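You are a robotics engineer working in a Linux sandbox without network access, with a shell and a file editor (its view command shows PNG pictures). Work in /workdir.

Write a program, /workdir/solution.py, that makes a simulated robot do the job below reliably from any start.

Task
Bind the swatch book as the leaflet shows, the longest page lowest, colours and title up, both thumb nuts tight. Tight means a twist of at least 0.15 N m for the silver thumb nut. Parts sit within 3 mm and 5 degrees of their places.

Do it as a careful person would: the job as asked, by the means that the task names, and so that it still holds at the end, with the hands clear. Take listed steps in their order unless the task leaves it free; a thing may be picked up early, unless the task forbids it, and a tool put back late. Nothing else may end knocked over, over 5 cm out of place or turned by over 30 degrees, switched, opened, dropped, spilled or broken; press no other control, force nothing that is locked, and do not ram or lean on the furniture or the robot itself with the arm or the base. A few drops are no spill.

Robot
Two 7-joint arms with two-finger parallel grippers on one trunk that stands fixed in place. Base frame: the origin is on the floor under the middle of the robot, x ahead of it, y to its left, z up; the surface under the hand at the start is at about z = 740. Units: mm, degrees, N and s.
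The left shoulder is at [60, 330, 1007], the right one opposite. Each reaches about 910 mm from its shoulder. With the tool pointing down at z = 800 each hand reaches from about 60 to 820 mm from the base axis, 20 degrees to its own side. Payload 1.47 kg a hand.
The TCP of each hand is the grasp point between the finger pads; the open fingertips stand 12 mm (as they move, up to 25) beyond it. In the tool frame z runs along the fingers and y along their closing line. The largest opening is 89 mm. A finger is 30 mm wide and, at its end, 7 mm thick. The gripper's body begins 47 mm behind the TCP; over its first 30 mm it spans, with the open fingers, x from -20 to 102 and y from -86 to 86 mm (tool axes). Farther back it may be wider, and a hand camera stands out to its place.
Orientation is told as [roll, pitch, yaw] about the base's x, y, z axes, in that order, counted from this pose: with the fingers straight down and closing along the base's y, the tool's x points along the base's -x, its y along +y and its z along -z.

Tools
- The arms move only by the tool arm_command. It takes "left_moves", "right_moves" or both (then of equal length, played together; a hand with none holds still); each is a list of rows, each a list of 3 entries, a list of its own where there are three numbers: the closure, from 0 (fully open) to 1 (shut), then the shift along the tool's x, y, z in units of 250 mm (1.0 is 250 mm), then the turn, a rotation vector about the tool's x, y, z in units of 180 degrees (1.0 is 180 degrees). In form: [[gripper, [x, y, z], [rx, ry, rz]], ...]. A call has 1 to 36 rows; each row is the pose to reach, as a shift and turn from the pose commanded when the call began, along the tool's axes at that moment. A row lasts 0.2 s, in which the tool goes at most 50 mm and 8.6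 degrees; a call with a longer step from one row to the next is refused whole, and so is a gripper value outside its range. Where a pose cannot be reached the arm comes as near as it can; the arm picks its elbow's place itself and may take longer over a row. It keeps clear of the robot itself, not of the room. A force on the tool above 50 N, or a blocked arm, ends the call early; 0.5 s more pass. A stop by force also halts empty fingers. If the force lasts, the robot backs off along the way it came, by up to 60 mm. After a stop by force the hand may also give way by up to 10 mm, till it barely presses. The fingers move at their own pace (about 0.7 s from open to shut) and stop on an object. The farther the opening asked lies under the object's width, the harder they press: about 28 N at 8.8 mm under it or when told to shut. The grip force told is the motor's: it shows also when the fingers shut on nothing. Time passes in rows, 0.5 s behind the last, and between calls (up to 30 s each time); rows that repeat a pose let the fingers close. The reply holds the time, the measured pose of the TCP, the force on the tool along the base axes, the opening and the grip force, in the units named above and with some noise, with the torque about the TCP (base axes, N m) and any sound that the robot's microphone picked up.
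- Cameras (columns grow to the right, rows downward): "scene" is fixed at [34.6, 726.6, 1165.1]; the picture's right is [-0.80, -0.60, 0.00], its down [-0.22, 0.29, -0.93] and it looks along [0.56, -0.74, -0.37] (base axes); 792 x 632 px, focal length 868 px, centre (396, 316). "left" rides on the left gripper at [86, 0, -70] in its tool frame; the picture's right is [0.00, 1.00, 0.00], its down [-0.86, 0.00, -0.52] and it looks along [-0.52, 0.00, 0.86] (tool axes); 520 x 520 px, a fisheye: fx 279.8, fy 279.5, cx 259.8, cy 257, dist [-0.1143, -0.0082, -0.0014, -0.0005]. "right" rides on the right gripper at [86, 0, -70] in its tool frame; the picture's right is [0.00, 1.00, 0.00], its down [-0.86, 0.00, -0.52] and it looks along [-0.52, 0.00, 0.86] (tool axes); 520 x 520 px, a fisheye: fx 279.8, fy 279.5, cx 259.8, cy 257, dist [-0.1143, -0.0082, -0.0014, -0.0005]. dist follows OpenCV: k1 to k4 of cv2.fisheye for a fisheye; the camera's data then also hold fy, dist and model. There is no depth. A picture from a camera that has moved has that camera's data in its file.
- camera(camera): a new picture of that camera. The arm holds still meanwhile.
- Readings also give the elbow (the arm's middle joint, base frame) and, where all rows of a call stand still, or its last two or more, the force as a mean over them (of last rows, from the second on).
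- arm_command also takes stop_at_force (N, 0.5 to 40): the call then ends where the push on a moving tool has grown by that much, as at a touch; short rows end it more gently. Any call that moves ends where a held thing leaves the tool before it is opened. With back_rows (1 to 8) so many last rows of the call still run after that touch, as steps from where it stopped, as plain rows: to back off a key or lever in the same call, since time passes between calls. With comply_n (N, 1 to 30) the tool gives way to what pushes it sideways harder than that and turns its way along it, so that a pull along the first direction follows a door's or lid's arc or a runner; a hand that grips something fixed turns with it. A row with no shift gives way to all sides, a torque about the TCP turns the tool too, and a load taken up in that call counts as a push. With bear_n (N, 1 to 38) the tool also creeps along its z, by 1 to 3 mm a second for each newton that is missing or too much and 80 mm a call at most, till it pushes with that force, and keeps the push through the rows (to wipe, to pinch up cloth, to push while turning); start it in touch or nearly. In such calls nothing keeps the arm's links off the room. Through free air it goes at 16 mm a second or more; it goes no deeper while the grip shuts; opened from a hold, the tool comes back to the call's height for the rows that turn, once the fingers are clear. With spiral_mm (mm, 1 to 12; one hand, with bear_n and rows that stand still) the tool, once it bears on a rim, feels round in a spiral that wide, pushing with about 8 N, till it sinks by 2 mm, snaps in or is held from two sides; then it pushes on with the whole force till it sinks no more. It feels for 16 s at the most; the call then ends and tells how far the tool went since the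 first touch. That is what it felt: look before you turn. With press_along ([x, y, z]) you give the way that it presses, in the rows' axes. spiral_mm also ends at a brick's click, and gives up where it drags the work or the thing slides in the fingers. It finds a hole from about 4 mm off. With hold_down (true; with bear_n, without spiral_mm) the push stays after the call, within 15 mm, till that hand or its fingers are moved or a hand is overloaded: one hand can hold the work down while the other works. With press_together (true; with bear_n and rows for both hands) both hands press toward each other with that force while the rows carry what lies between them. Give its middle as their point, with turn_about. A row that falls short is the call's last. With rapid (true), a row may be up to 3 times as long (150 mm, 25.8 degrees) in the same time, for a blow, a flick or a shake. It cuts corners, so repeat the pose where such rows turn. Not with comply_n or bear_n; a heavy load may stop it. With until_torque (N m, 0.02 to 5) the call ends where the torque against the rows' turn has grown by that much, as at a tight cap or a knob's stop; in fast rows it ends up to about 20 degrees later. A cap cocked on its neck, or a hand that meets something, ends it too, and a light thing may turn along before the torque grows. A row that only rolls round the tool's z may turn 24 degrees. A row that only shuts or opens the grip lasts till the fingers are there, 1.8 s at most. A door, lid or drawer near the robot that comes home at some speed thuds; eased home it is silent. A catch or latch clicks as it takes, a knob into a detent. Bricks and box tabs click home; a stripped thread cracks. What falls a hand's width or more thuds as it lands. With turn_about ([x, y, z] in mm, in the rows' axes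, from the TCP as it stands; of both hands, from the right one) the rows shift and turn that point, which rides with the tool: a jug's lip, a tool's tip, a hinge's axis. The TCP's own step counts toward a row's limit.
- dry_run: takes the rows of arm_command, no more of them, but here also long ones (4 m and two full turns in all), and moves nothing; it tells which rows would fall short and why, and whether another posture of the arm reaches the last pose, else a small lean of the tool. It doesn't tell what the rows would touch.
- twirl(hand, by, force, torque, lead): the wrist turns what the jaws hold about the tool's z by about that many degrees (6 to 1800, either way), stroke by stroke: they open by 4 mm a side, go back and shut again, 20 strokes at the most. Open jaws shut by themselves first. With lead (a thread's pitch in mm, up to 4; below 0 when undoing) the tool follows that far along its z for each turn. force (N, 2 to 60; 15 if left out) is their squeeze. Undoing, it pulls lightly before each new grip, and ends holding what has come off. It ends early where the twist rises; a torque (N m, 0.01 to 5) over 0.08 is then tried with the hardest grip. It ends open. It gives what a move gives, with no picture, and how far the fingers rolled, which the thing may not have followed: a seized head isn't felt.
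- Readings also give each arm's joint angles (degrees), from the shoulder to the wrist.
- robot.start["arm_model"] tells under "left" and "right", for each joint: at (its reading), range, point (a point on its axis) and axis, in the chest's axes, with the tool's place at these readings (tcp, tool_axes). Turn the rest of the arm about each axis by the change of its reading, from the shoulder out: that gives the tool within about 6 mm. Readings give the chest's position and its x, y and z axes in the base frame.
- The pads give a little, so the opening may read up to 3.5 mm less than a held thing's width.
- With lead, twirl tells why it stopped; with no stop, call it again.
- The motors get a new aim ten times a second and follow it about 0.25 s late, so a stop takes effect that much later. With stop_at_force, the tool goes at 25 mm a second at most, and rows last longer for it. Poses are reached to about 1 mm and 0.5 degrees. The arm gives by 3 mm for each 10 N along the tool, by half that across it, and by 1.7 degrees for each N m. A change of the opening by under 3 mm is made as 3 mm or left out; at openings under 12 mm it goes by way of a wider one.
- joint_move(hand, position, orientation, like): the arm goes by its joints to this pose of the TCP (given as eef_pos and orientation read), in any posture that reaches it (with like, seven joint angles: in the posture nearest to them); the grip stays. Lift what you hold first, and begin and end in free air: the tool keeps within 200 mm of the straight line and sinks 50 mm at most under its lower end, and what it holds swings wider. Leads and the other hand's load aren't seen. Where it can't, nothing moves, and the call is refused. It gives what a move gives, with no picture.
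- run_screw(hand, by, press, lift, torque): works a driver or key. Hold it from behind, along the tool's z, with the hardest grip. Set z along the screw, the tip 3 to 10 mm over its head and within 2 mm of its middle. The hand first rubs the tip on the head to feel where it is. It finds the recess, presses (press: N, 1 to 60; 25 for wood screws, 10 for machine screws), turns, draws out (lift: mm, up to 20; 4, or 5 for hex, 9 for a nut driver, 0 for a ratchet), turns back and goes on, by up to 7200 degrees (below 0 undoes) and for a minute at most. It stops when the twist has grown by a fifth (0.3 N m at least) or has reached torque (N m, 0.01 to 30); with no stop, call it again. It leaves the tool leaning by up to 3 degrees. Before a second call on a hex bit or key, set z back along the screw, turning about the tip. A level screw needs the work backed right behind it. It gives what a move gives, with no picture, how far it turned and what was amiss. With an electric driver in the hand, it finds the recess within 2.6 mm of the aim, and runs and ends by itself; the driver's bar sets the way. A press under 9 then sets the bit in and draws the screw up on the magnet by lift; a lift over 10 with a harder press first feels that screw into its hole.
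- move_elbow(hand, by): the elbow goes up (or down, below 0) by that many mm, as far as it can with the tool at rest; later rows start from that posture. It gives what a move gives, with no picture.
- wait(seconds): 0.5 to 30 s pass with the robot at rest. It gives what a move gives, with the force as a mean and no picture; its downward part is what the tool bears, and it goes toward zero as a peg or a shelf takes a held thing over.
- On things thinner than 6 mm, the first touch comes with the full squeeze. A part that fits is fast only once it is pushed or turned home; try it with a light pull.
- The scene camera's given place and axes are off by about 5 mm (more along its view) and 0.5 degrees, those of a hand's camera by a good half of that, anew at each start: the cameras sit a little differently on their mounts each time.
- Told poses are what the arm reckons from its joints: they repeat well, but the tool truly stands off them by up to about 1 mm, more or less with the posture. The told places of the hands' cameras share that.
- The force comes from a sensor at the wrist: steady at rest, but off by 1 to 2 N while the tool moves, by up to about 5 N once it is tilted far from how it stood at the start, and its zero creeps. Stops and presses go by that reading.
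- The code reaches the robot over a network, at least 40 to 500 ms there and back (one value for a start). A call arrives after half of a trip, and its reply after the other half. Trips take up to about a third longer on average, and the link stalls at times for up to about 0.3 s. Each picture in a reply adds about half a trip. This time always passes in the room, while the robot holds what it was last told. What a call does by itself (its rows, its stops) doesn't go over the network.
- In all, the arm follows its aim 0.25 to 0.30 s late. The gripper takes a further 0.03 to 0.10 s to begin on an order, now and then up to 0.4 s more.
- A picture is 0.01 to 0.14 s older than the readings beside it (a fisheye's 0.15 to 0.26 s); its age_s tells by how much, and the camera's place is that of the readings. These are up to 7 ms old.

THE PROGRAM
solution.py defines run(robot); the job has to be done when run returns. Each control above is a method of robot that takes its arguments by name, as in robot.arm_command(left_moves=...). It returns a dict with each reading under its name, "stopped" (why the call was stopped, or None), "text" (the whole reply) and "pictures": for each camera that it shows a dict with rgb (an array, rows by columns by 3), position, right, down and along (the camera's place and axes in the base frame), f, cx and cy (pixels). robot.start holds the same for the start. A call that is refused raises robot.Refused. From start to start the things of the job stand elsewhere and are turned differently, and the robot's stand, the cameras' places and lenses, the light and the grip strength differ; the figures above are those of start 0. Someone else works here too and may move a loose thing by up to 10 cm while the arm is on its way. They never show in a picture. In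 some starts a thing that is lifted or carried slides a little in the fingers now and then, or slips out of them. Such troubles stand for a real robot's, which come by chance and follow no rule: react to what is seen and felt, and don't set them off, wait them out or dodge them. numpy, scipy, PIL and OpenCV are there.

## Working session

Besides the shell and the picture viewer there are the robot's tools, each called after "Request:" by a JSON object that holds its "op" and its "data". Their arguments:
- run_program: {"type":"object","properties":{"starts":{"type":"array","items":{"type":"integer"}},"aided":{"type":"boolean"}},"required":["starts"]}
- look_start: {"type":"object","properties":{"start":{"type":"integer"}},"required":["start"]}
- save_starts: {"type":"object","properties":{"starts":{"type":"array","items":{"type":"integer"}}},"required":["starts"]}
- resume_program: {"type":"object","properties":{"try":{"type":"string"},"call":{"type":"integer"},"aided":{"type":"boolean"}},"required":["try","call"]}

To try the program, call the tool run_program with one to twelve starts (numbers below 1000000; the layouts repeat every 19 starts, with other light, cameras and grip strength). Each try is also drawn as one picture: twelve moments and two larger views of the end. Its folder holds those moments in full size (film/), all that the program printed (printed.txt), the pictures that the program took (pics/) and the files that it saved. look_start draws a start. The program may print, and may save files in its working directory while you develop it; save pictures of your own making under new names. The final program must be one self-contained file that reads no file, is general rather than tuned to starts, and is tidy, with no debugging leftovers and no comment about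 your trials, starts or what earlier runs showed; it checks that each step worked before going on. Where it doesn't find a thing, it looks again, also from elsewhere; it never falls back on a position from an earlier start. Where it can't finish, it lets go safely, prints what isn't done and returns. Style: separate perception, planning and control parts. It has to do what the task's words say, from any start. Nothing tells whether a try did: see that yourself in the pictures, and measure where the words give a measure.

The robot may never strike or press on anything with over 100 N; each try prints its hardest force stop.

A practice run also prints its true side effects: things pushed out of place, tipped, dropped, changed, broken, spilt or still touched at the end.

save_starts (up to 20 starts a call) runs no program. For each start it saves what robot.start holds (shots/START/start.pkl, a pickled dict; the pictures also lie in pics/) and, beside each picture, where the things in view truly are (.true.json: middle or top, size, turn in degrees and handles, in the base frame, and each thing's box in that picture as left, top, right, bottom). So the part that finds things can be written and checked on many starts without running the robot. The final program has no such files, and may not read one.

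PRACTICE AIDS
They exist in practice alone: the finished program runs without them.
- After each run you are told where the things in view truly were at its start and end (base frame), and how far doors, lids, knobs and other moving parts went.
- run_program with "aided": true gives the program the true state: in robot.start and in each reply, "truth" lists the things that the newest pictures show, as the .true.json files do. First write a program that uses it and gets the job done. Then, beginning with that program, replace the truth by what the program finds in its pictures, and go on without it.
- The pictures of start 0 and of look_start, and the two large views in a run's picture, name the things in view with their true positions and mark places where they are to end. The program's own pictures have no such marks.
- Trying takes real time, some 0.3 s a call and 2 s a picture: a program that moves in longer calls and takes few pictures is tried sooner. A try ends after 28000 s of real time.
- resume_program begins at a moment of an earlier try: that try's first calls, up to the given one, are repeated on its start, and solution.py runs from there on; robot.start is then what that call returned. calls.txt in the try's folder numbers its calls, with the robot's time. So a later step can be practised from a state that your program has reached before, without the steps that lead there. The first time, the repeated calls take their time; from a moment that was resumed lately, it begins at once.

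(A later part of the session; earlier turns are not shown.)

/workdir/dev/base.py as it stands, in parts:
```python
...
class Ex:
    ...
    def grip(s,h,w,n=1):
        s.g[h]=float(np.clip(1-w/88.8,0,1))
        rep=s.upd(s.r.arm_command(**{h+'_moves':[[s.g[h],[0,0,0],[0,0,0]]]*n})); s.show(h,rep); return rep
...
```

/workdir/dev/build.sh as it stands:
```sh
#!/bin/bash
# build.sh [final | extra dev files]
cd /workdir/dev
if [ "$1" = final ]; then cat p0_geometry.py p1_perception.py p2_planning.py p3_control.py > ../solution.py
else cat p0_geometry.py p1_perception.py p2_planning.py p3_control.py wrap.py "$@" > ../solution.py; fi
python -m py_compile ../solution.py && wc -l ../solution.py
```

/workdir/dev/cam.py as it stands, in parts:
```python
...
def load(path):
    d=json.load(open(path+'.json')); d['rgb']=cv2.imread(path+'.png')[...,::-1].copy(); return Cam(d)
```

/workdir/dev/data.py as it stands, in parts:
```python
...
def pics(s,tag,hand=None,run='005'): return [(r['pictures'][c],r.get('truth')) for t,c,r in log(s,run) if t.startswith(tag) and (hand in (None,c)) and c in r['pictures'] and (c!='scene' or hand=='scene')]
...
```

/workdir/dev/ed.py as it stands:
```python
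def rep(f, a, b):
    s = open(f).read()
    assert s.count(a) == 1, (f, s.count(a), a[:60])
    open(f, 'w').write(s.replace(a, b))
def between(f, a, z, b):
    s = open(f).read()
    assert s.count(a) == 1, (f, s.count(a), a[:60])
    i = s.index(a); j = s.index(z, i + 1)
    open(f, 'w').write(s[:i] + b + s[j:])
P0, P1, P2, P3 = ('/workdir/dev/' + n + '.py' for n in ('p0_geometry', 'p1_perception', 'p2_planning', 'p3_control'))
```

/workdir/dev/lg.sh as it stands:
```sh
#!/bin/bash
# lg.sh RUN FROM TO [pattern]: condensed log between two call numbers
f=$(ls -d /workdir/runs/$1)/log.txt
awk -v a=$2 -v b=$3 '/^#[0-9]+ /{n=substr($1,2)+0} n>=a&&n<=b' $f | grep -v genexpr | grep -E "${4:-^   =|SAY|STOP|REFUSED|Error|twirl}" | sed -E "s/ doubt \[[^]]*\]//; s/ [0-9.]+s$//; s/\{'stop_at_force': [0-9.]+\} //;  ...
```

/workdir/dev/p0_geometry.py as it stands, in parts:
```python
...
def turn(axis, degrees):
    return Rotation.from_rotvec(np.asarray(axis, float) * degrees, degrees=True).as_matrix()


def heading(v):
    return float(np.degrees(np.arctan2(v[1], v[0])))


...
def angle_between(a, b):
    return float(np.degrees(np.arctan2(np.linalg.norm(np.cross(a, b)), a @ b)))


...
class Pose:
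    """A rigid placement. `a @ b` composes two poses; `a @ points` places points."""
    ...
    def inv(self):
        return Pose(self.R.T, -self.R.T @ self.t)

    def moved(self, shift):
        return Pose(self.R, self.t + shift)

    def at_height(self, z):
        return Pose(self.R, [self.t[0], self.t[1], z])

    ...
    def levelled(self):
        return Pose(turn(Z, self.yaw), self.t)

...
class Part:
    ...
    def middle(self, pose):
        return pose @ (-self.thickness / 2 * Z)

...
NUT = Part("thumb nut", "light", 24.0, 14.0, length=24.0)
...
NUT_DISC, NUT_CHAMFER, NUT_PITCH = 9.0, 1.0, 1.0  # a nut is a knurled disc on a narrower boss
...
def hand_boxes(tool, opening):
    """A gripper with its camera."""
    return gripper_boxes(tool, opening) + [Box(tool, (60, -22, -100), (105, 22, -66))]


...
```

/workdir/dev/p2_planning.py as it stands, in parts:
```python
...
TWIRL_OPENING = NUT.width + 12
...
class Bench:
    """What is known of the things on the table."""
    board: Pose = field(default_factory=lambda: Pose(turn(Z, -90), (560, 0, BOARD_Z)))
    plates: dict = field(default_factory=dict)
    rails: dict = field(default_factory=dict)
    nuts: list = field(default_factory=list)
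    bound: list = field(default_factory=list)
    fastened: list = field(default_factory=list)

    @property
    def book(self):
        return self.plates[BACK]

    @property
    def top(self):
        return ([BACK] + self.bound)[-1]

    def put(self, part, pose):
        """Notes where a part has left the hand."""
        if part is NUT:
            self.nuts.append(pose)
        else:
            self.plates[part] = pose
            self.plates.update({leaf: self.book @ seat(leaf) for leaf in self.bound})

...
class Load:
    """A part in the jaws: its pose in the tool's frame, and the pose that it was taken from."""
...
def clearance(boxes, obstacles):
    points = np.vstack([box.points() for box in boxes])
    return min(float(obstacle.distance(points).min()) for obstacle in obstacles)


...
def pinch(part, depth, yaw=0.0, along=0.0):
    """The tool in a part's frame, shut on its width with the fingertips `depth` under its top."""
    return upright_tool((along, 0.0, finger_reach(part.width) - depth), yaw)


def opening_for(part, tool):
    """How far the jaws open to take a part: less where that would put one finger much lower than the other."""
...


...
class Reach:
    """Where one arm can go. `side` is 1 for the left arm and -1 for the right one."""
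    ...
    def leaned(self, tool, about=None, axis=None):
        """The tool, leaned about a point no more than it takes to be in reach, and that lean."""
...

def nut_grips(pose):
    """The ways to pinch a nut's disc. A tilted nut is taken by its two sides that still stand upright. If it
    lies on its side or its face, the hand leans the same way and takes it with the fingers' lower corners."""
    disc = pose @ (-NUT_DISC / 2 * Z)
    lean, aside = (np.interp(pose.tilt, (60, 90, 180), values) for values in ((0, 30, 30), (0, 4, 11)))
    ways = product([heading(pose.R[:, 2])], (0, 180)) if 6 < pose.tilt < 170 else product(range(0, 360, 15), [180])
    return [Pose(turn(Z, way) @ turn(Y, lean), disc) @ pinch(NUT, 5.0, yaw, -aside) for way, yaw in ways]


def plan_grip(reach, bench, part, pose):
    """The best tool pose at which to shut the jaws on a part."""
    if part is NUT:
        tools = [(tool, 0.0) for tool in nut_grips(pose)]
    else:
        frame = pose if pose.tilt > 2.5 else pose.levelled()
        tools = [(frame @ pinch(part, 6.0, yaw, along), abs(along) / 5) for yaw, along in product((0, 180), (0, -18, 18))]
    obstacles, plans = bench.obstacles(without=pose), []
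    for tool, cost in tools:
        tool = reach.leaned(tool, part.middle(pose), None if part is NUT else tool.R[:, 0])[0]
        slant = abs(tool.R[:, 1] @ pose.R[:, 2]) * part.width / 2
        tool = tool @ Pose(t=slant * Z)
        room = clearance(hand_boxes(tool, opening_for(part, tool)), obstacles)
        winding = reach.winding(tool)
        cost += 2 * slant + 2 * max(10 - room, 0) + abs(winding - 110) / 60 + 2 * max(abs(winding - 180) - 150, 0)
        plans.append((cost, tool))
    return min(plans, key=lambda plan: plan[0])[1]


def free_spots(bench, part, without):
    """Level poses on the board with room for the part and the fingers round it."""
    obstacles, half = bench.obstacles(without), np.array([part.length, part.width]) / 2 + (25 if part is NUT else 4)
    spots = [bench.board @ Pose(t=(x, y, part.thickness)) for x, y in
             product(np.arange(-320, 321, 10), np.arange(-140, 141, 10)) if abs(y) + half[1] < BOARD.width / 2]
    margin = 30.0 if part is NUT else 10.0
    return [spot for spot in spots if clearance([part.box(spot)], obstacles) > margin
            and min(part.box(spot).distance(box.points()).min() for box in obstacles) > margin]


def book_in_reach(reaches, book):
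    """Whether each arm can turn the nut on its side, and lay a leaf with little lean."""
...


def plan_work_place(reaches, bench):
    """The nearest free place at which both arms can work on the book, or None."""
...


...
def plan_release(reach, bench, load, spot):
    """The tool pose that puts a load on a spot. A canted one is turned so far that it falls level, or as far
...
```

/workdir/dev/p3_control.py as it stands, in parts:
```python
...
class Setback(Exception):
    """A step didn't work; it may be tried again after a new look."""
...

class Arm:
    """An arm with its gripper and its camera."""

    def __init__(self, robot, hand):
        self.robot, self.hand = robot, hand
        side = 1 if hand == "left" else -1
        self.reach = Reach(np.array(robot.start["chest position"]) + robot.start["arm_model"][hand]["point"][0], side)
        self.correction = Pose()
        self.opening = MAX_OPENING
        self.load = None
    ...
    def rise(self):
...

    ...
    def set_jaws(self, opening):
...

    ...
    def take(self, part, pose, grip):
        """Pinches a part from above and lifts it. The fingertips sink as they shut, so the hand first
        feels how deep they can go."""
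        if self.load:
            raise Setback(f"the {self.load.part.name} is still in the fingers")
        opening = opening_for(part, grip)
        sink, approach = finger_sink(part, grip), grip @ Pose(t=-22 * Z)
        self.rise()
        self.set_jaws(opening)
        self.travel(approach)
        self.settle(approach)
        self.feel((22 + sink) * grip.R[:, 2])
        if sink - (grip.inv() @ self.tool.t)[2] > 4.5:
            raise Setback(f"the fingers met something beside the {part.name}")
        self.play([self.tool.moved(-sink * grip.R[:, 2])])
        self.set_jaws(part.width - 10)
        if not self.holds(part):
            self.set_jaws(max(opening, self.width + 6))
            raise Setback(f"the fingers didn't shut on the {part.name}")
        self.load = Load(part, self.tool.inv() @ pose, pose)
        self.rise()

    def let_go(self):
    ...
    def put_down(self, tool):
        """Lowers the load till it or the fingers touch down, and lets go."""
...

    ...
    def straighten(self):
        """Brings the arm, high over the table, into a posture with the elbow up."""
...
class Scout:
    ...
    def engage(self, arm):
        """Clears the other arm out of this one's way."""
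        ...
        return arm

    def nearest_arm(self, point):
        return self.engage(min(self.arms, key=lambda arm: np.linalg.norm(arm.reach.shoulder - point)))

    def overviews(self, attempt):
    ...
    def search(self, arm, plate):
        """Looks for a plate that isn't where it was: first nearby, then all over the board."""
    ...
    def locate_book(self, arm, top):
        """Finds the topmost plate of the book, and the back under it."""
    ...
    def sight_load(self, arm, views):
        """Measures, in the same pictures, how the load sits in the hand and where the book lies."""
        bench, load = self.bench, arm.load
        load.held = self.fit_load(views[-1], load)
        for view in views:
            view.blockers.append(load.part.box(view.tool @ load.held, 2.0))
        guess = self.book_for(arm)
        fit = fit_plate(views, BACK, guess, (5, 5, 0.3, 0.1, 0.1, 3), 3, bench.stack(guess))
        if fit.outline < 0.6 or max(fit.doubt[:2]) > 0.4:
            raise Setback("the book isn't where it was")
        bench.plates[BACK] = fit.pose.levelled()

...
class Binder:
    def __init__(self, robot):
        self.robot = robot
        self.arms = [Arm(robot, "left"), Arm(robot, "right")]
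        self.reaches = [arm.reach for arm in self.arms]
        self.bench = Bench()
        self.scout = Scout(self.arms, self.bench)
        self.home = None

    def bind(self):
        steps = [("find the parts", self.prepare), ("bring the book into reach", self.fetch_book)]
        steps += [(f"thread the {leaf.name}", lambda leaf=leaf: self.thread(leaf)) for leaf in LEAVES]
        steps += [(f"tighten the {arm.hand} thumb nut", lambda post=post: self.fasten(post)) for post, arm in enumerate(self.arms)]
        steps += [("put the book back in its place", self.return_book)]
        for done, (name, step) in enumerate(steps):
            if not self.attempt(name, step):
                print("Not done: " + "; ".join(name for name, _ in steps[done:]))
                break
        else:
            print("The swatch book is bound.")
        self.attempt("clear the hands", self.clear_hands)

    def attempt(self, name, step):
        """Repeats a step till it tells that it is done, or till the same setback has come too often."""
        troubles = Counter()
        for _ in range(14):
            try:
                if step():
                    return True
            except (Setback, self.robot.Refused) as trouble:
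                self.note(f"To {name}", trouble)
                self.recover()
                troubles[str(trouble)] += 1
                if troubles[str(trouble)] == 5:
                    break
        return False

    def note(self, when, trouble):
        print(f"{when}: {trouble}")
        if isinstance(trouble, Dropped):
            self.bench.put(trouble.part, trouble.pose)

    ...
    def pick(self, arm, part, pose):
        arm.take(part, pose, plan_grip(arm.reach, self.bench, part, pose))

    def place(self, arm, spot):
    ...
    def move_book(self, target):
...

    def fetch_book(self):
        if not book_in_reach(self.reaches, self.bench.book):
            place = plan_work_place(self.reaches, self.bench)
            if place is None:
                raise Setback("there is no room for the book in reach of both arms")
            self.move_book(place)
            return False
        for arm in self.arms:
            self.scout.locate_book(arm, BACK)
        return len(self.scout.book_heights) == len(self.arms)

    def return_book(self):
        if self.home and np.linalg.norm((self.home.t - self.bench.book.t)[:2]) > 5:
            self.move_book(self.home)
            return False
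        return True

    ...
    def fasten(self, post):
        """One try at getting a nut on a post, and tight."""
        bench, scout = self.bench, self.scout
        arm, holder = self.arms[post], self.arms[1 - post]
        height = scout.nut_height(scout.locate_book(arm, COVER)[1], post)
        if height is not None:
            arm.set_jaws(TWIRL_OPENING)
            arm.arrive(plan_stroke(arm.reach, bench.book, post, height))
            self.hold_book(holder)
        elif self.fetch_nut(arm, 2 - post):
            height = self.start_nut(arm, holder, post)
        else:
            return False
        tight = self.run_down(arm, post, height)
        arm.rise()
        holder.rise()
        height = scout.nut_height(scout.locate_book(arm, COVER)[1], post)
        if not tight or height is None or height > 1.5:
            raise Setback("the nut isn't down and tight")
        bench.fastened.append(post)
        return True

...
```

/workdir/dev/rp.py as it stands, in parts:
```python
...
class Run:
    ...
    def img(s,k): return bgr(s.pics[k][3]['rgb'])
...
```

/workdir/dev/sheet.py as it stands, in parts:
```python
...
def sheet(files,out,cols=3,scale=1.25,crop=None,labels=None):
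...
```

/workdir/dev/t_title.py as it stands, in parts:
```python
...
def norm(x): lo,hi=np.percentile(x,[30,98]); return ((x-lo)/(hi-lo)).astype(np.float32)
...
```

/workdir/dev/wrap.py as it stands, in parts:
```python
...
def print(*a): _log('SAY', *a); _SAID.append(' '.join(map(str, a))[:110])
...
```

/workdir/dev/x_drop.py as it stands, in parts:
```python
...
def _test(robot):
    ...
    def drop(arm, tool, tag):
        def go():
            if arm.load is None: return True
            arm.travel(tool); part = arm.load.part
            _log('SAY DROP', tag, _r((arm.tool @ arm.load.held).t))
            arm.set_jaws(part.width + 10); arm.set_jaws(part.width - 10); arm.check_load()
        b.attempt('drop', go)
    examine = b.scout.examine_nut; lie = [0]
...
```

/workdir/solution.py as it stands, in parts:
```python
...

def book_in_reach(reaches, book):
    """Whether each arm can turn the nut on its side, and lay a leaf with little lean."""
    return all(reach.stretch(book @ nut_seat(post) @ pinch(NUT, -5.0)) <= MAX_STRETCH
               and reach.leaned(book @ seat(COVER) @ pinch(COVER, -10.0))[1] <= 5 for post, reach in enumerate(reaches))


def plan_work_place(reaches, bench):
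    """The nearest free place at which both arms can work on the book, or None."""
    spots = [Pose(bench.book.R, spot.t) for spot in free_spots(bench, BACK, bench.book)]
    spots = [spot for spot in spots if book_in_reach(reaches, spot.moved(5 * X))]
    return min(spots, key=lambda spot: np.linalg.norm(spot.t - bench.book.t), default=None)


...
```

```bash
cd /workdir/dev && cat > b.py <<'E'
from rp import *
ims=[]
for name,n0 in (('015_start98',111),('015_start102',182),('015_start107',164)):
    r=Run(name)
    ks=[k for k,p in enumerate(r.pics) if p[0]>n0 and 'locate' in p[2]][:1]
    for k in ks:
        ims.append(r.img(k)); print(name,k,[l[:140] for l in r.after[k]])
        print([(t['name'],t['centre'],t.get('tilt'),t.get('turn')) for t in r.pics[k][4] if any(w in t['name'] for w in ('page','cover','back'))])
sheet(ims,"/workdir/v/a.png",3,1)
E
python b.py; W=190 ./lg.sh 015_start98 117 125 'take'
```

```text
015_start98 23 ['   = best_plate_fit<locate teal page [410.1, -116.4, 757.8] yaw -99.2 tilt 16.3 out 1.00 marks 0.94 n 192 doubt [0.13, 0.05, 0.29, 0.39, 0.1']
[('blue swatch page', [468.0, -53.0, 755.0], 0, None), ('teal swatch page', [410.0, -117.0, 756.0], 16, None), ('orange swatch page', [440.0, -251.0, 760.0], 0, None), ('pink swatch page', [461.0, 149.0, 760.0], 0, None), ('black book cover', [519.0, -260.0, 761.0], 0, None), ('swatch book back', [464.0, -52.0, 763.0], 0, None)]
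015_start102 35 ['   = best_plate_fit<locate cover None 0.1s']
[('blue swatch page', [458.0, -22.0, 755.0], 0, None), ('teal swatch page', [462.0, -22.0, 758.0], 0, None), ('orange swatch page', [466.0, -22.0, 761.0], 0, None), ('pink swatch page', [471.0, -23.0, 764.0], 0, None), ('black book cover', [439.0, -51.0, 764.0], 21, None), ('swatch book back', [454.0, -21.0, 763.0], 0, None)]
015_start107 31 ['   = best_plate_fit<locate pink page [524.7, 141.2, 758.4] yaw -84.0 tilt 18.1 out 1.00 marks 0.94 n 176 doubt [0.13, 0.04, 0.35, 0.6, 0.25,']
[('blue swatch page', [561.0, 130.0, 755.0], 0, None), ('teal swatch page', [566.0, 130.0, 758.0], 0, None), ('orange swatch page', [570.0, 131.0, 761.0], 0, None), ('pink swatch page', [524.0, 140.0, 757.0], 19, None), ('black book cover', [673.0, -52.0, 761.0], 0, None), ('swatch book back', [558.0, 129.0, 763.0], 0, None)]
#120 t181 r 1 set_jaws<take<pick pos [413.0 -115.4 810.8] rpy [0.1 0.1 -99.7] w 58.7 F [-0.6 -0.7 -0.1] J [33 4 -2 140 0 34 -49]
#121 t182 r 3 take<pick pos [399.6 -114.8 822.7] rpy [16.2 -0.1 -99.0] w 58.7 F [-0.1 -0.5 0.3] J [35 -2 -1 150 -30 22 -20]
#122 t183 r 3 take<pick pos [398.8 -114.2 794.2] rpy [16.5 -0.1 -99.5] w 58.7 F [-0.3 -0.5 0.0] J [34 2 -1 150 -38 18 -12]
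#123 t184 r 1 settle<take<pick pos [400.0 -115.3 795.1] rpy [16.5 -0.1 -99.5] w 58.7 F [-0.5 -0.6 -0.1] J [34 2 -1 150 -37 18 -12]
#124 t185 r 1 settle<take<pick pos [399.6 -114.0 794.3] rpy [16.5 -0.1 -99.5] w 58.7 F [-0.3 -0.3 0.0] J [34 2 -1 150 -38 18 -12]
#125 t188 r 16 feel<take<pick pos [404.1 -114.8 778.2] rpy [16.5 -0.1 -99.5] w 58.7 F [-0.7 -0.2 0.6] J [34 6 -2 149 -42 15 -8] STOP stopped in row 14
```

View /workdir/v/a.png

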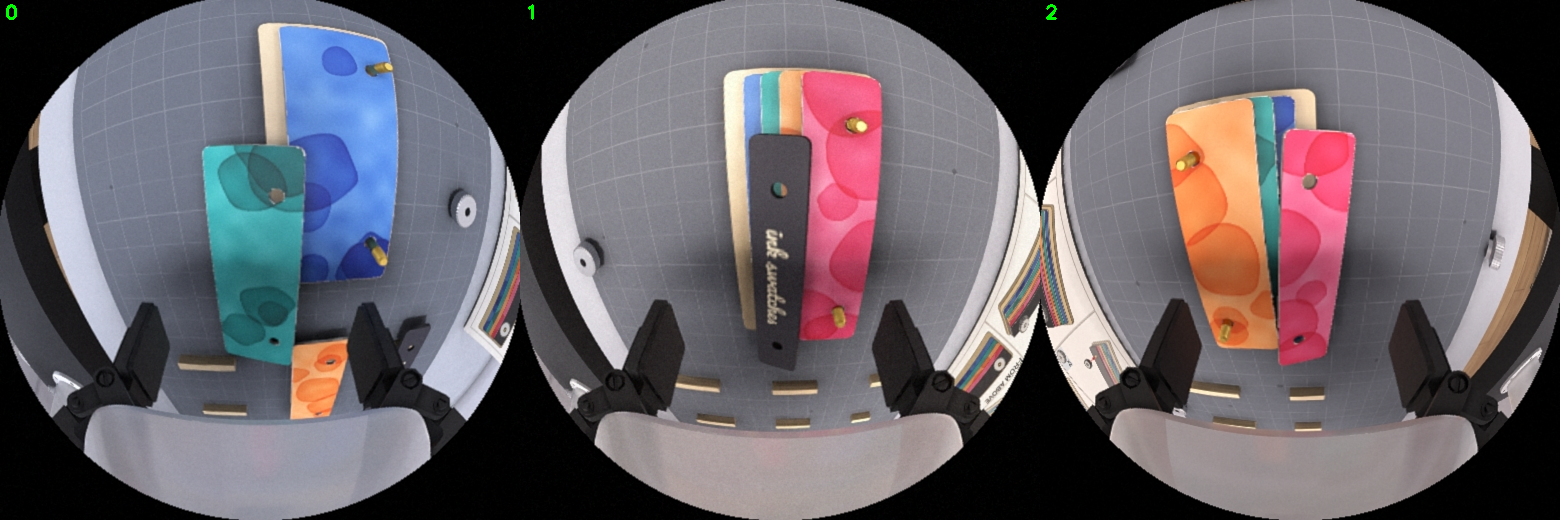

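```bash
cd /workdir/dev && mkdir -p bak2 && cp p?_*.py bak2/ && cat > a.py <<'E'
from ed import *
rep(P2,'''    fastened: list = field(default_factory=list)

''','''    fastened: list = field(default_factory=list)
    failed_grips: list = field(default_factory=list)

''')
between(P2,'def nut_grips(pose):','def free_spots(','''def nut_grips(pose):
    """The ways to pinch a nut's disc, each with its cost. A tilted nut is best taken by its two sides that still stand
    upright. If it lies on its side or its face, the hand leans the same way and takes it with the fingers' lower corners."""
    disc = pose @ (-NUT_DISC / 2 * Z)
    lean, aside = (np.interp(pose.tilt, (60, 90, 180), values) for values in ((0, 30, 30), (0, 4, 11)))
    if 6 < pose.tilt < 170:
        ways = product([heading(pose.R[:, 2])], (0, 180), (0, -30, 30, -60, 60))
    else:
        ways = product(range(0, 360, 15), [180], [0])
    return [(Pose(turn(Z, way + askew) @ turn(Y, lean), disc) @ pinch(NUT, 5.0, yaw, -aside), 20.0 * bool(askew))
            for way, yaw, askew in ways]


def plate_grips(plate, pose):
    frame = pose if pose.tilt > 2.5 else pose.levelled()
    return [(frame @ pinch(plate, 6.0, yaw, along), abs(along) / 5) for yaw, along in product((0, 180), (0, -18, 18))]


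def alike(grip, other):
    return np.linalg.norm(grip.t - other.t) < 10 and abs(grip.R[:, 1] @ other.R[:, 1]) > 0.9


def plan_grip(reach, bench, part, pose):
    """The best tool pose at which to shut the jaws on a part."""
    obstacles, plans = bench.obstacles(without=pose), []
    for tool, cost in nut_grips(pose) if part is NUT else plate_grips(part, pose):
        tool = reach.leaned(tool, part.middle(pose), None if part is NUT else tool.R[:, 0])[0]
        slant = abs(tool.R[:, 1] @ pose.R[:, 2]) * part.width / 2
        tool = tool @ Pose(t=slant * abs(tool.R[:, 2] @ pose.R[:, 2]) * Z)
        room = clearance(hand_boxes(tool, opening_for(part, tool)), obstacles)
        winding = reach.winding(tool)
        cost += 2 * slant + 2 * max(10 - room, 0) + abs(winding - 110) / 60 + 2 * max(abs(winding - 180) - 150, 0)
        plans.append((cost + 40 * sum(alike(tool, failed) for failed in bench.failed_grips), tool))
    return min(plans, key=lambda plan: plan[0])[1]


''')
rep(P3,'''class Arm:
''','''class BookMoved(Setback):
    def __init__(self):
        super().__init__("the book isn't where it was")


class Arm:
''')
rep(P3,'''            raise Setback("the book isn't where it was")''','''            raise BookMoved()''')
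rep(P3,'''        self.home = None

''','''        self.home = None
        self.book_moved = False

''')
rep(P3,'''                if step():
                    return True
''','''                self.book_moved = self.book_moved and not self.fetch_book()
                if not self.book_moved and step():
                    return True
''')
rep(P3,'''        self.attempt("clear the hands", self.clear_hands)
''','''        self.book_moved = False
        self.attempt("clear the hands", self.clear_hands)
''')
rep(P3,'''        print(f"{when}: {trouble}")
''','''        print(f"{when}: {trouble}")
        self.book_moved |= isinstance(trouble, BookMoved)
''')
rep(P3,'''        arm.take(part, pose, plan_grip(arm.reach, self.bench, part, pose))
''','''        grip = plan_grip(arm.reach, self.bench, part, pose)
        try:
            arm.take(part, pose, grip)
        except Setback:
            self.bench.failed_grips.append(grip)
            raise
        self.bench.failed_grips.clear()
        arm.rise()
''')
rep(P3,'''        self.load = Load(part, self.tool.inv() @ pose, pose)
        self.rise()
''','''        self.load = Load(part, self.tool.inv() @ pose, pose)
''')
rep(P3,'''        """Pinches a part from above and lifts it. The fingertips sink as they shut, so the hand first
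        feels how deep they can go."""''','''        """Pinches a part from above. The fingertips sink as they shut, so the hand first feels how deep they can go."""''')
rep(P3,'''        part = arm.load.part
        pose = self.scout.engage(arm).put_down(plan_release(arm.reach, self.bench, arm.load, spot))
        self.bench.put(part, pose.levelled().at_height(spot.t[2]))
''','''        part, tool = arm.load.part, plan_release(arm.reach, self.bench, arm.load, spot)
        pose = self.scout.engage(arm).put_down(tool)
        self.bench.put(part, pose.levelled().at_height(spot.t[2]))
        if angle_between(tool.R[:, 2], -Z) > 45:  # coming straight back from such a lean may flip the wrist
            arm.straighten()
''')
between(P3,'    def fetch_book(self):','    def return_book(','''    def fetch_book(self):
        """Has each camera find the book, and moves it unless both arms can work on it."""
        bench, scout = self.bench, self.scout
        for arm in scout.arms_from(bench.book.t):
            scout.locate_book(arm, bench.top)
            if not book_in_reach(self.reaches, bench.book):
                place = plan_work_place(self.reaches, bench)
                if place is None:
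                    raise Setback("there is no room for the book in reach of both arms")
                self.move_book(place)
                return False
        return len(scout.book_heights) == len(self.arms)

''')
rep(P3,'''    def nearest_arm(self, point):
        return self.engage(min(self.arms, key=lambda arm: np.linalg.norm(arm.reach.shoulder - point)))
''','''    def arms_from(self, point):
        return sorted(self.arms, key=lambda arm: np.linalg.norm(arm.reach.shoulder - point))

    def nearest_arm(self, point):
        return self.engage(self.arms_from(point)[0])
''')
rep(P3,'''        if height is not None:
            arm.set_jaws(TWIRL_OPENING)''','''        if not book_in_reach(self.reaches, bench.book.moved(-8 * X)):
            raise BookMoved()
        if height is not None:
            arm.set_jaws(TWIRL_OPENING)''')
E
cat ed.py; python a.py && ./build.sh && ls /workdir/shots | tr '\n' ' '; cat data.py t_lay.py | head -50
```

```text
def rep(f, a, b):
    s = open(f).read()
    assert s.count(a) == 1, (f, s.count(a), a[:60])
    open(f, 'w').write(s.replace(a, b))
def between(f, a, z, b):
    s = open(f).read()
    assert s.count(a) == 1, (f, s.count(a), a[:60])
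    i = s.index(a); j = s.index(z, i + 1)
    open(f, 'w').write(s[:i] + b + s[j:])
P0, P1, P2, P3 = ('/workdir/dev/' + n + '.py' for n in ('p0_geometry', 'p1_perception', 'p2_planning', 'p3_control'))
1722 ../solution.py
0 1 10 11 12 13 14 15 16 17 18 2 3 4 5 6 7 8 9 import pickle,numpy as np,cv2,sys
sys.path.insert(0,'/workdir/dev')
from sheet import sheet
STARTS=[0,2,7,12,5,6,15,16,17]
def log(s,run='005'): return pickle.load(open(f'/workdir/runs/{run}_start{s}/log.pkl','rb'))
def pics(s,tag,hand=None,run='005'): return [(r['pictures'][c],r.get('truth')) for t,c,r in log(s,run) if t.startswith(tag) and (hand in (None,c)) and c in r['pictures'] and (c!='scene' or hand=='scene')]
def bgr(x): return np.ascontiguousarray(x[...,::-1])
exec(open('/workdir/dev/t_cal.py').read().split("if __name__")[0])
import json,glob
SH={'left':np.array([60,330.]),'right':np.array([60,-330.])}
def truth(s):
    T=[]
    for f in sorted(glob.glob(f'/workdir/shots/{s}/pics/*true.json')):
        for t in json.load(open(f))['things']:
            if not any(t['name']==u['name'] and t['centre']==u['centre'] for u in T): T.append(t)
    return T
def backpose(T):
    try: return tpose(find(T,'back'),754)
    except IndexError:
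        b=tpose(find(T,'blue')); g=Pose(turn(Z,b.yaw-2),b.t); return Pose(g.R,g@[210,-7,0]).at_height(754)
if __name__=='__main__':
  for s in range(19):
    T=truth(s); b=backpose(T); d=lambda h,p:int(np.linalg.norm(SH[h]-np.array(p)[:2]))
    out=f"{s:2d} yaw{b.yaw:5.0f} book L/R {d('left',b@[0,22,0])}/{d('right',b@[0,22,0])} posts {d('left',b@[-50,20,0])}/{d('right',b@[50,20,0])} "
    out+='leaves '+' '.join(str(d(h,find(T,k)['centre'])) for h,k in (('left','blue'),('right','teal'),('right','orange'),('left','pink'),('right','cover')))
    for t in T:
        if 'nut' in t['name']:
            c=np.array(t['centre']); gaps=[]
            for k,pl in zip(('blue','teal','orange','pink','cover','back'),LEAVES+[BACK]):
                q=(b if k=='back' else tpose(find(T,k))).inv()@c; gaps.append(np.hypot(max(abs(q[0])-15,0),max(abs(q[1])-pl.width/2,0))-12)
            q=b.inv()@c
            out+=f" | nut u{-q[0]:5.0f} n{q[1]:5.0f} {d('left',c)}/{d('right',c)} gap {min(gaps):.0f}"
    print(out)
  print([ (t['name'],t['size']) for t in T])
```

```bash
cd /workdir/dev && cat > a.py <<'E'
from ed import *
rep(P3,'''        self.book_moved = False

''','''        self.book_ready = False

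''')
rep(P3,'''                self.book_moved = self.book_moved and not self.fetch_book()
                if not self.book_moved and step():
''','''                if step():
''')
rep(P3,'''        self.book_moved = False
        self.attempt("clear the hands", self.clear_hands)
''','''        self.attempt("clear the hands", self.clear_hands)
''')
rep(P3,'''        self.book_moved |= isinstance(trouble, BookMoved)
''','''        if isinstance(trouble, BookMoved):
            self.book_ready = False
''')
rep(P3,'''[("find the parts", self.prepare), ("bring the book into reach", self.fetch_book)]''','''[("find the parts", self.prepare)]''')
rep(P3,'''        return len(scout.book_heights) == len(self.arms)
''','''        self.book_ready = len(scout.book_heights) == len(self.arms)
        return self.book_ready
''')
rep(P3,'''        bench, scout = self.bench, self.scout
        arm = scout.nearest_arm(bench.plates[leaf].t)
''','''        bench, scout = self.bench, self.scout
        if not (self.book_ready or self.fetch_book()):
            return False
        arm = scout.nearest_arm(bench.plates[leaf].t)
''')
rep(P3,'''        arm, holder = self.arms[post], self.arms[1 - post]
''','''        arm, holder = self.arms[post], self.arms[1 - post]
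        if not (self.book_ready or self.fetch_book()):
            return False
''')
E
python a.py && ./build.sh && cat > b.py <<'E'
from rp import *
import json
st=pickle.load(open('/workdir/shots/0/start.pkl','rb'))
R=[Reach(np.array(st['chest position'])+st['arm_model'][h]['point'][0],s) for h,s in (('left',1),('right',-1))]
out=[]
for d in sorted(glob.glob('/workdir/runs/01[345]_start*')):
    s=int(d.split('start')[1])
    for l in open(d+'/log.txt'):
        m=re.search(r'fit_plate<locate_book book back (\[.*?\]) yaw (\S+)',l)
        if m:
            b=Pose(turn(Z,float(m[2])),eval(m[1]))
            marg=max(x for x in range(-200,300,2) if book_in_reach(R,b.moved(x*X)) or x==-200)
            out.append((s%19,s,marg)); break
print(sorted(out))
E
python b.py
```

```text
1726 ../solution.py
[(0, 38, 70), (0, 76, 72), (0, 95, 72), (1, 58, 2), (1, 96, 2), (2, 40, -60), (2, 59, -58), (3, 41, 194), (3, 98, 194), (4, 42, 40), (4, 99, 40), (5, 43, 110), (5, 100, 110), (6, 44, 8), (6, 101, 10), (7, 64, 222), (7, 83, 220), (7, 102, 220), (8, 46, 20), (9, 47, 84), (10, 67, 206), (10, 105, 206), (11, 49, 18), (12, 50, 48), (12, 69, 46), (12, 88, 46), (12, 107, 46), (13, 51, 204), (14, 71, 100), (14, 109, 98), (15, 72, 214), (15, 110, 214), (16, 54, 18), (17, 74, 64), (17, 112, 62), (18, 75, 84)]
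```

```bash
cd /workdir/dev && cat > a.py <<'E'
from ed import *
rep(P2,'''def book_in_reach(reaches, book):
    """Whether each arm can turn the nut on its side, and lay a leaf with little lean."""
''','''def book_in_reach(reaches, book, slack):
    """Whether each arm could turn the nut on its side, and lay a leaf with little lean, with the book `slack` mm nearer."""
    book = book.moved(-slack * X)
''')
rep(P2,'book_in_reach(reaches, spot.moved(5 * X))','book_in_reach(reaches, spot, -5)')
rep(P3,'book_in_reach(self.reaches, bench.book.moved(-8 * X))','book_in_reach(self.reaches, bench.book, 10)')
rep(P3,'book_in_reach(self.reaches, bench.book):','book_in_reach(self.reaches, bench.book, 5):')
E
python a.py && ./build.sh && python -m pyflakes ../solution.py 2>&1 | head
```

```text
1727 ../solution.py
python3.13: No module named pyflakes
```

Request:
{"op": "run_program", "data": {"starts": [114,115,116,117,118,119,120,121,122,123,125,127]}}

```text
start 114: the program ran to its end; ended at 1259 s after 493 calls; force stops 0; side effects: none; picture: runs/016_start114/film.png
truly, at the start (base frame, mm): blue swatch page middle [612.0, 275.0, 760.0], turned -80.0 degrees; teal swatch page middle [512.0, -142.0, 760.0], turned -85.0 degrees; orange swatch page middle [601.0, -130.0, 760.0], turned -81.0 degrees; pink swatch page middle [523.0, 263.0, 760.0], turned -84.0 degrees; black book cover middle [680.0, -119.0, 761.0], turned -83.0 degrees; silver thumb nut middle [671.0, 306.0, 755.0], turned -129.0 degrees; silver thumb nut middle [395.0, 175.0, 748.0], turned 153.0 degrees; swatch book back middle [576.0, 68.0, 763.0], turned -82.0 degrees; grey project board middle [569.0, 67.0, 749.0], turned -82.0 degrees; swatch book leaflet middle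 [848.0, 92.0, 873.0], turned -82.0 degrees
truly, at the end (base frame, mm): blue swatch page middle [581.0, 69.0, 755.0], turned -83.0 degrees; teal swatch page middle [586.0, 69.0, 758.0], turned -83.0 degrees; orange swatch page middle [590.0, 70.0, 761.0], turned -83.0 degrees; pink swatch page middle [594.0, 70.0, 764.0], turned -83.0 degrees; black book cover middle [597.0, 71.0, 768.0], turned -82.0 degrees; silver thumb nut middle [604.0, 21.0, 777.0], turned 41.0 degrees; silver thumb nut middle [592.0, 120.0, 777.0], turned 151.0 degrees; black hand wheel middle [541.0, 837.0, 782.0], turned -93.0 degrees; beech feed block middle [425.0, 836.0, 765.0], turned -79.0 degrees
right thumb nut: the fingers didn't shut on the thumb nut | The swatch book is bound. [493 calls, 1258.4 s, real 3872]

start 115: the program ran to its end; ended at 1048 s after 391 calls; force stops 0; side effects: none; picture: runs/016_start115/film.png
truly, at the start (base frame, mm): blue swatch page middle [646.0, 297.0, 760.0], turned -75.0 degrees; teal swatch page middle [582.0, -128.0, 760.0], turned -80.0 degrees; orange swatch page middle [670.0, -108.0, 760.0], turned -76.0 degrees; pink swatch page middle [558.0, 277.0, 760.0], turned -79.0 degrees; black book cover middle [748.0, -90.0, 761.0], turned -78.0 degrees; silver thumb nut middle [682.0, 185.0, 755.0], turned -13.0 degrees; silver thumb nut middle [518.0, 216.0, 755.0], turned -160.0 degrees; swatch book back middle [628.0, 88.0, 763.0], turned -77.0 degrees; grey project board middle [621.0, 86.0, 749.0], turned -77.0 degrees; swatch book leaflet middle [889.0, 239.0, 873.0], turned -77.0 degrees
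truly, at the end (base frame, mm): blue swatch page middle [633.0, 89.0, 755.0], turned -78.0 degrees; teal swatch page middle [636.0, 90.0, 758.0], turned -78.0 degrees; orange swatch page middle [640.0, 91.0, 761.0], turned -78.0 degrees; pink swatch page middle [644.0, 92.0, 764.0], turned -78.0 degrees; black book cover middle [648.0, 92.0, 768.0], turned -78.0 degrees; silver thumb nut middle [659.0, 43.0, 777.0], turned -144.0 degrees; silver thumb nut middle [639.0, 141.0, 777.0], turned 83.0 degrees
The swatch book is bound. [391 calls, 1048.0 s, real 3912]

start 116: the program ran to its end; ended at 1612 s after 731 calls; force stops 0; side effects: book orange is still touched; picture: runs/016_start116/film.png
truly, at the start (base frame, mm): blue swatch page middle [707.0, 297.0, 760.0], turned -75.0 degrees; teal swatch page middle [644.0, -127.0, 760.0], turned -80.0 degrees; orange swatch page middle [732.0, -107.0, 760.0], turned -76.0 degrees; pink swatch page middle [619.0, 277.0, 760.0], turned -79.0 degrees; black book cover middle [810.0, -90.0, 761.0], turned -78.0 degrees; silver thumb nut middle [494.0, 328.0, 755.0], turned 67.0 degrees; silver thumb nut middle [556.0, 19.0, 755.0], turned -175.0 degrees
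truly, at the end (base frame, mm): blue swatch page middle [654.0, 47.0, 755.0], turned -78.0 degrees; teal swatch page middle [658.0, 49.0, 758.0], turned -78.0 degrees; orange swatch page middle [663.0, 49.0, 761.0], turned -78.0 degrees; pink swatch page middle [666.0, 50.0, 764.0], turned -77.0 degrees; black book cover middle [670.0, 52.0, 768.0], turned -78.0 degrees; silver thumb nut middle [681.0, 2.0, 780.0], turned -59.0 degrees; silver thumb nut middle [660.0, 100.0, 777.0], turned 46.0 degrees; swatch book back middle [650.0, 47.0, 763.0], turned -78.0 degrees; grey project board middle [683.0, 86.0, 749.0], turned -77.0 degrees; swatch book leaflet middle [944.0, 220.0, 873.0], turned -79.0 degrees; orange sky layer middle [861.0, -68.0, 473.0], turned -77.0 degrees; teal tree layer middle [773.0, 302.0, 473.0], turned -77.0 degrees; tunnel card base middle [899.0, 135.0, 434.0], turned -77.0 degrees
CAP
left thumb nut: the thumb nut slipped out of the fingers | left thumb nut: the nut isn't where it was | right thumb nut: no loose thumb nut was found [731 calls, 1610.7 s, real 4226]

start 117: the program ran to its end; ended at 917 s after 365 calls; force stops 0; side effects: none; picture: runs/016_start117/film.png
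truly, at the start (base frame, mm): blue swatch page middle [550.0, 139.0, 760.0], turned -95.0 degrees; teal swatch page middle [350.0, -241.0, 760.0], turned -100.0 degrees; orange swatch page middle [440.0, -251.0, 760.0], turned -96.0 degrees; pink swatch page middle [461.0, 149.0, 760.0], turned -99.0 degrees; black book cover middle [519.0, -260.0, 761.0], turned -98.0 degrees; silver thumb nut middle [432.0, 283.0, 755.0], turned -161.0 degrees; silver thumb nut middle [556.0, -90.0, 755.0], turned -152.0 degrees; swatch book back middle [464.0, -52.0, 763.0], turned -97.0 degrees; grey project board middle [458.0, -52.0, 749.0], turned -97.0 degrees; swatch book leaflet middle [748.0, -49.0, 873.0], turned -99.0 degrees
truly, at the end (base frame, mm): blue swatch page middle [470.0, -53.0, 755.0], turned -98.0 degrees; teal swatch page middle [475.0, -54.0, 758.0], turned -97.0 degrees; orange swatch page middle [479.0, -54.0, 761.0], turned -97.0 degrees; pink swatch page middle [482.0, -54.0, 764.0], turned -97.0 degrees; black book cover middle [487.0, -55.0, 768.0], turned -97.0 degrees; silver thumb nut middle [494.0, -6.0, 777.0], turned 20.0 degrees; silver thumb nut middle [481.0, -105.0, 777.0], turned 14.0 degrees; black hand wheel middle [620.0, 701.0, 782.0], turned -107.0 degrees; beech feed block middle [507.0, 729.0, 765.0], turned -94.0 degrees; black bearing clamp middle [497.0, 811.0, 748.0], turned -93.0 degrees; parts rest middle [630.0, 790.0, 751.0], turned -97.0 degrees; white bed plate middle [655.0, 813.0, 765.0], turned -7.0 degrees; silver bearing block middle [502.0, 860.0, 759.0], turned -96.0 degrees
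The swatch book is bound. [365 calls, 916.8 s, real 3361]

start 118: the program ran to its end; ended at 1158 s after 412 calls; force stops 0; side effects: none; picture: runs/016_start118/film.png
truly, at the start (base frame, mm): blue swatch page middle [631.0, 275.0, 760.0], turned -77.0 degrees; teal swatch page middle [552.0, -147.0, 760.0], turned -82.0 degrees; orange swatch page middle [640.0, -130.0, 760.0], turned -78.0 degrees; pink swatch page middle [542.0, 258.0, 760.0], turned -81.0 degrees; black book cover middle [719.0, -116.0, 761.0], turned -80.0 degrees; silver thumb nut middle [536.0, -12.0, 755.0], turned 40.0 degrees; silver thumb nut middle [726.0, 160.0, 755.0], turned -43.0 degrees; swatch book back middle [605.0, 67.0, 763.0], turned -79.0 degrees; grey project board middle [598.0, 66.0, 749.0], turned -79.0 degrees; swatch book leaflet middle [881.0, 151.0, 873.0], turned -81.0 degrees
truly, at the end (base frame, mm): blue swatch page middle [610.0, 67.0, 755.0], turned -80.0 degrees; teal swatch page middle [615.0, 68.0, 758.0], turned -80.0 degrees; orange swatch page middle [618.0, 69.0, 761.0], turned -80.0 degrees; pink swatch page middle [622.0, 69.0, 764.0], turned -80.0 degrees; black book cover middle [626.0, 70.0, 768.0], turned -80.0 degrees; silver thumb nut middle [618.0, 120.0, 777.0], turned -9.0 degrees; silver thumb nut middle [635.0, 21.0, 777.0], turned -115.0 degrees
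left thumb nut: the thumb nut slipped out of the fingers | The swatch book is bound. [412 calls, 1157.5 s, real 3839]

start 119: the program ran to its end; ended at 947 s after 380 calls; force stops 0; side effects: none; picture: runs/016_start119/film.png
truly, at the start (base frame, mm): blue swatch page middle [579.0, 269.0, 760.0], turned -81.0 degrees; teal swatch page middle [477.0, -148.0, 760.0], turned -86.0 degrees; orange swatch page middle [566.0, -136.0, 760.0], turned -82.0 degrees; pink swatch page middle [490.0, 257.0, 760.0], turned -85.0 degrees; black book cover middle [645.0, -126.0, 761.0], turned -84.0 degrees; silver thumb nut middle [411.0, 135.0, 755.0], turned 150.0 degrees; silver thumb nut middle [366.0, 211.0, 755.0], turned 165.0 degrees; swatch book back middle [542.0, 62.0, 763.0], turned -83.0 degrees; grey project board middle [535.0, 61.0, 749.0], turned -83.0 degrees
truly, at the end (base frame, mm): blue swatch page middle [548.0, 63.0, 755.0], turned -84.0 degrees; teal swatch page middle [552.0, 63.0, 758.0], turned -84.0 degrees; orange swatch page middle [556.0, 63.0, 761.0], turned -84.0 degrees; pink swatch page middle [560.0, 63.0, 764.0], turned -84.0 degrees; black book cover middle [564.0, 64.0, 768.0], turned -84.0 degrees; silver thumb nut middle [569.0, 14.0, 777.0], turned -68.0 degrees; silver thumb nut middle [559.0, 113.0, 777.0], turned 12.0 degrees
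The swatch book is bound. [380 calls, 946.8 s, real 3413]

start 120: the program ran to its end; ended at 933 s after 362 calls; force stops 0; side effects: none; picture: runs/016_start120/film.png
truly, at the start (base frame, mm): blue swatch page middle [731.0, 126.0, 760.0], turned -96.0 degrees; teal swatch page middle [524.0, -250.0, 760.0], turned -101.0 degrees; orange swatch page middle [613.0, -262.0, 760.0], turned -97.0 degrees; pink swatch page middle [641.0, 138.0, 760.0], turned -100.0 degrees; black book cover middle [692.0, -273.0, 761.0], turned -99.0 degrees; silver thumb nut middle [712.0, -42.0, 755.0], turned 77.0 degrees; silver thumb nut middle [553.0, 1.0, 755.0], turned -122.0 degrees; swatch book back middle [641.0, -64.0, 763.0], turned -98.0 degrees; grey project board middle [635.0, -63.0, 749.0], turned -98.0 degrees
truly, at the end (base frame, mm): blue swatch page middle [645.0, -66.0, 755.0], turned -99.0 degrees; teal swatch page middle [649.0, -66.0, 758.0], turned -99.0 degrees; orange swatch page middle [653.0, -67.0, 761.0], turned -99.0 degrees; pink swatch page middle [657.0, -67.0, 764.0], turned -99.0 degrees; black book cover middle [661.0, -68.0, 768.0], turned -100.0 degrees; silver thumb nut middle [654.0, -117.0, 777.0], turned 163.0 degrees; silver thumb nut middle [670.0, -18.0, 777.0], turned 99.0 degrees
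The swatch book is bound. [362 calls, 933.4 s, real 3415]

start 121: the program ran to its end; ended at 1050 s after 411 calls; force stops 0; side effects: none; picture: runs/016_start121/film.png
truly, at the start (base frame, mm): blue swatch page middle [534.0, 173.0, 760.0], turned -92.0 degrees; teal swatch page middle [348.0, -214.0, 760.0], turned -97.0 degrees; orange swatch page middle [438.0, -221.0, 760.0], turned -93.0 degrees; pink swatch page middle [444.0, 180.0, 760.0], turned -96.0 degrees; black book cover middle [518.0, -227.0, 761.0], turned -95.0 degrees; silver thumb nut middle [310.0, 245.0, 750.0], turned 119.0 degrees; silver thumb nut middle [308.0, -29.0, 755.0], turned -154.0 degrees; swatch book back middle [455.0, -21.0, 763.0], turned -94.0 degrees; grey project board middle [448.0, -21.0, 749.0], turned -94.0 degrees; swatch book leaflet middle [732.0, -78.0, 873.0], turned -96.0 degrees
truly, at the end (base frame, mm): blue swatch page middle [462.0, -21.0, 755.0], turned -95.0 degrees; teal swatch page middle [465.0, -22.0, 758.0], turned -96.0 degrees; orange swatch page middle [470.0, -22.0, 761.0], turned -96.0 degrees; pink swatch page middle [473.0, -23.0, 764.0], turned -96.0 degrees; black book cover middle [477.0, -23.0, 768.0], turned -96.0 degrees; silver thumb nut middle [483.0, 27.0, 777.0], turned -60.0 degrees; silver thumb nut middle [473.0, -73.0, 777.0], turned -12.0 degrees
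The swatch book is bound. [411 calls, 1050.4 s, real 4111]

start 122: the program ran to its end; ended at 1104 s after 408 calls; force stops 0; side effects: none; picture: runs/016_start122/film.png
truly, at the start (base frame, mm): blue swatch page middle [608.0, 319.0, 760.0], turned -74.0 degrees; teal swatch page middle [555.0, -107.0, 760.0], turned -79.0 degrees; orange swatch page middle [643.0, -85.0, 760.0], turned -75.0 degrees; pink swatch page middle [521.0, 297.0, 760.0], turned -78.0 degrees; black book cover middle [720.0, -65.0, 761.0], turned -77.0 degrees; silver thumb nut middle [690.0, 275.0, 755.0], turned 10.0 degrees; silver thumb nut middle [712.0, 144.0, 755.0], turned 91.0 degrees; swatch book back middle [595.0, 109.0, 763.0], turned -76.0 degrees; grey project board middle [589.0, 108.0, 749.0], turned -76.0 degrees
truly, at the end (base frame, mm): blue swatch page middle [600.0, 109.0, 755.0], turned -78.0 degrees; teal swatch page middle [604.0, 110.0, 758.0], turned -78.0 degrees; orange swatch page middle [608.0, 111.0, 761.0], turned -78.0 degrees; pink swatch page middle [612.0, 112.0, 764.0], turned -78.0 degrees; black book cover middle [616.0, 112.0, 768.0], turned -77.0 degrees; silver thumb nut middle [605.0, 162.0, 777.0], turned -75.0 degrees; silver thumb nut middle [627.0, 64.0, 777.0], turned -7.0 degrees; black hand wheel middle [474.0, 869.0, 782.0], turned -86.0 degrees; beech feed block middle [359.0, 855.0, 765.0], turned -73.0 degrees
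The swatch book is bound. [408 calls, 1103.6 s, real 3613]

start 123: the program ran to its end; ended at 1105 s after 432 calls; force stops 0; side effects: none; picture: runs/016_start123/film.png
truly, at the start (base frame, mm): blue swatch page middle [551.0, 315.0, 760.0], turned -75.0 degrees; teal swatch page middle [488.0, -109.0, 760.0], turned -80.0 degrees; orange swatch page middle [576.0, -89.0, 760.0], turned -76.0 degrees; pink swatch page middle [464.0, 295.0, 760.0], turned -79.0 degrees; black book cover middle [654.0, -72.0, 761.0], turned -78.0 degrees; silver thumb nut middle [391.0, 358.0, 755.0], turned -32.0 degrees; silver thumb nut middle [631.0, 62.0, 755.0], turned -25.0 degrees; swatch book back middle [533.0, 106.0, 763.0], turned -77.0 degrees; grey project board middle [527.0, 105.0, 749.0], turned -77.0 degrees
truly, at the end (base frame, mm): blue swatch page middle [539.0, 107.0, 755.0], turned -79.0 degrees; teal swatch page middle [543.0, 107.0, 758.0], turned -79.0 degrees; orange swatch page middle [547.0, 108.0, 761.0], turned -79.0 degrees; pink swatch page middle [551.0, 108.0, 764.0], turned -79.0 degrees; black book cover middle [555.0, 109.0, 768.0], turned -79.0 degrees; silver thumb nut middle [547.0, 158.0, 777.0], turned 152.0 degrees; silver thumb nut middle [564.0, 60.0, 777.0], turned -166.0 degrees; black hand wheel middle [432.0, 868.0, 782.0], turned -88.0 degrees; beech feed block middle [317.0, 858.0, 765.0], turned -74.0 degrees; swatch book back middle [535.0, 106.0, 763.0], turned -80.0 degrees
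right thumb nut: the fingers didn't shut on the thumb nut | The swatch book is bound. [432 calls, 1105.3 s, real 3654]

start 125: the program ran to its end; ended at 1092 s after 461 calls; force stops 0; side effects: none; picture: runs/016_start125/film.png
truly, at the start (base frame, mm): blue swatch page middle [716.0, 106.0, 760.0], turned -98.0 degrees; teal swatch page middle [496.0, -262.0, 760.0], turned -103.0 degrees; orange swatch page middle [584.0, -277.0, 760.0], turned -99.0 degrees; pink swatch page middle [628.0, 121.0, 760.0], turned -102.0 degrees; black book cover middle [663.0, -291.0, 761.0], turned -101.0 degrees; silver thumb nut middle [509.0, 9.0, 755.0], turned -111.0 degrees; silver thumb nut middle [756.0, -12.0, 755.0], turned 108.0 degrees; swatch book back middle [620.0, -81.0, 763.0], turned -100.0 degrees; grey project board middle [613.0, -79.0, 749.0], turned -100.0 degrees
truly, at the end (base frame, mm): blue swatch page middle [626.0, -82.0, 755.0], turned -101.0 degrees; teal swatch page middle [630.0, -82.0, 758.0], turned -101.0 degrees; orange swatch page middle [633.0, -84.0, 761.0], turned -101.0 degrees; pink swatch page middle [637.0, -84.0, 764.0], turned -101.0 degrees; black book cover middle [641.0, -85.0, 768.0], turned -101.0 degrees; silver thumb nut middle [652.0, -37.0, 777.0], turned 95.0 degrees; silver thumb nut middle [632.0, -135.0, 777.0], turned -113.0 degrees
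right thumb nut: the fingers met something beside the thumb nut | right thumb nut: the fingers met something beside the thumb nut | The swatch book is bound. [461 calls, 1092.3 s, real 3920]

start 127: the program ran to its end; ended at 911 s after 362 calls; force stops 0; side effects: none; picture: runs/016_start127/film.png
truly, at the start (base frame, mm): blue swatch page middle [546.0, 191.0, 760.0], turned -88.0 degrees; teal swatch page middle [393.0, -210.0, 760.0], turned -93.0 degrees; orange swatch page middle [483.0, -210.0, 760.0], turned -89.0 degrees; pink swatch page middle [456.0, 190.0, 760.0], turned -92.0 degrees; black book cover middle [563.0, -209.0, 761.0], turned -91.0 degrees; silver thumb nut middle [612.0, 5.0, 755.0], turned 158.0 degrees; silver thumb nut middle [373.0, -64.0, 755.0], turned 16.0 degrees; swatch book back middle [483.0, -10.0, 763.0], turned -90.0 degrees; grey project board middle [477.0, -10.0, 749.0], turned -90.0 degrees
truly, at the end (base frame, mm): blue swatch page middle [489.0, -10.0, 755.0], turned -91.0 degrees; teal swatch page middle [493.0, -10.0, 758.0], turned -91.0 degrees; orange swatch page middle [497.0, -10.0, 761.0], turned -91.0 degrees; pink swatch page middle [501.0, -11.0, 764.0], turned -91.0 degrees; black book cover middle [506.0, -10.0, 768.0], turned -91.0 degrees; silver thumb nut middle [505.0, -60.0, 777.0], turned -104.0 degrees; silver thumb nut middle [507.0, 40.0, 777.0], turned -113.0 degrees
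The swatch book is bound. [362 calls, 911.4 s, real 3199]
```

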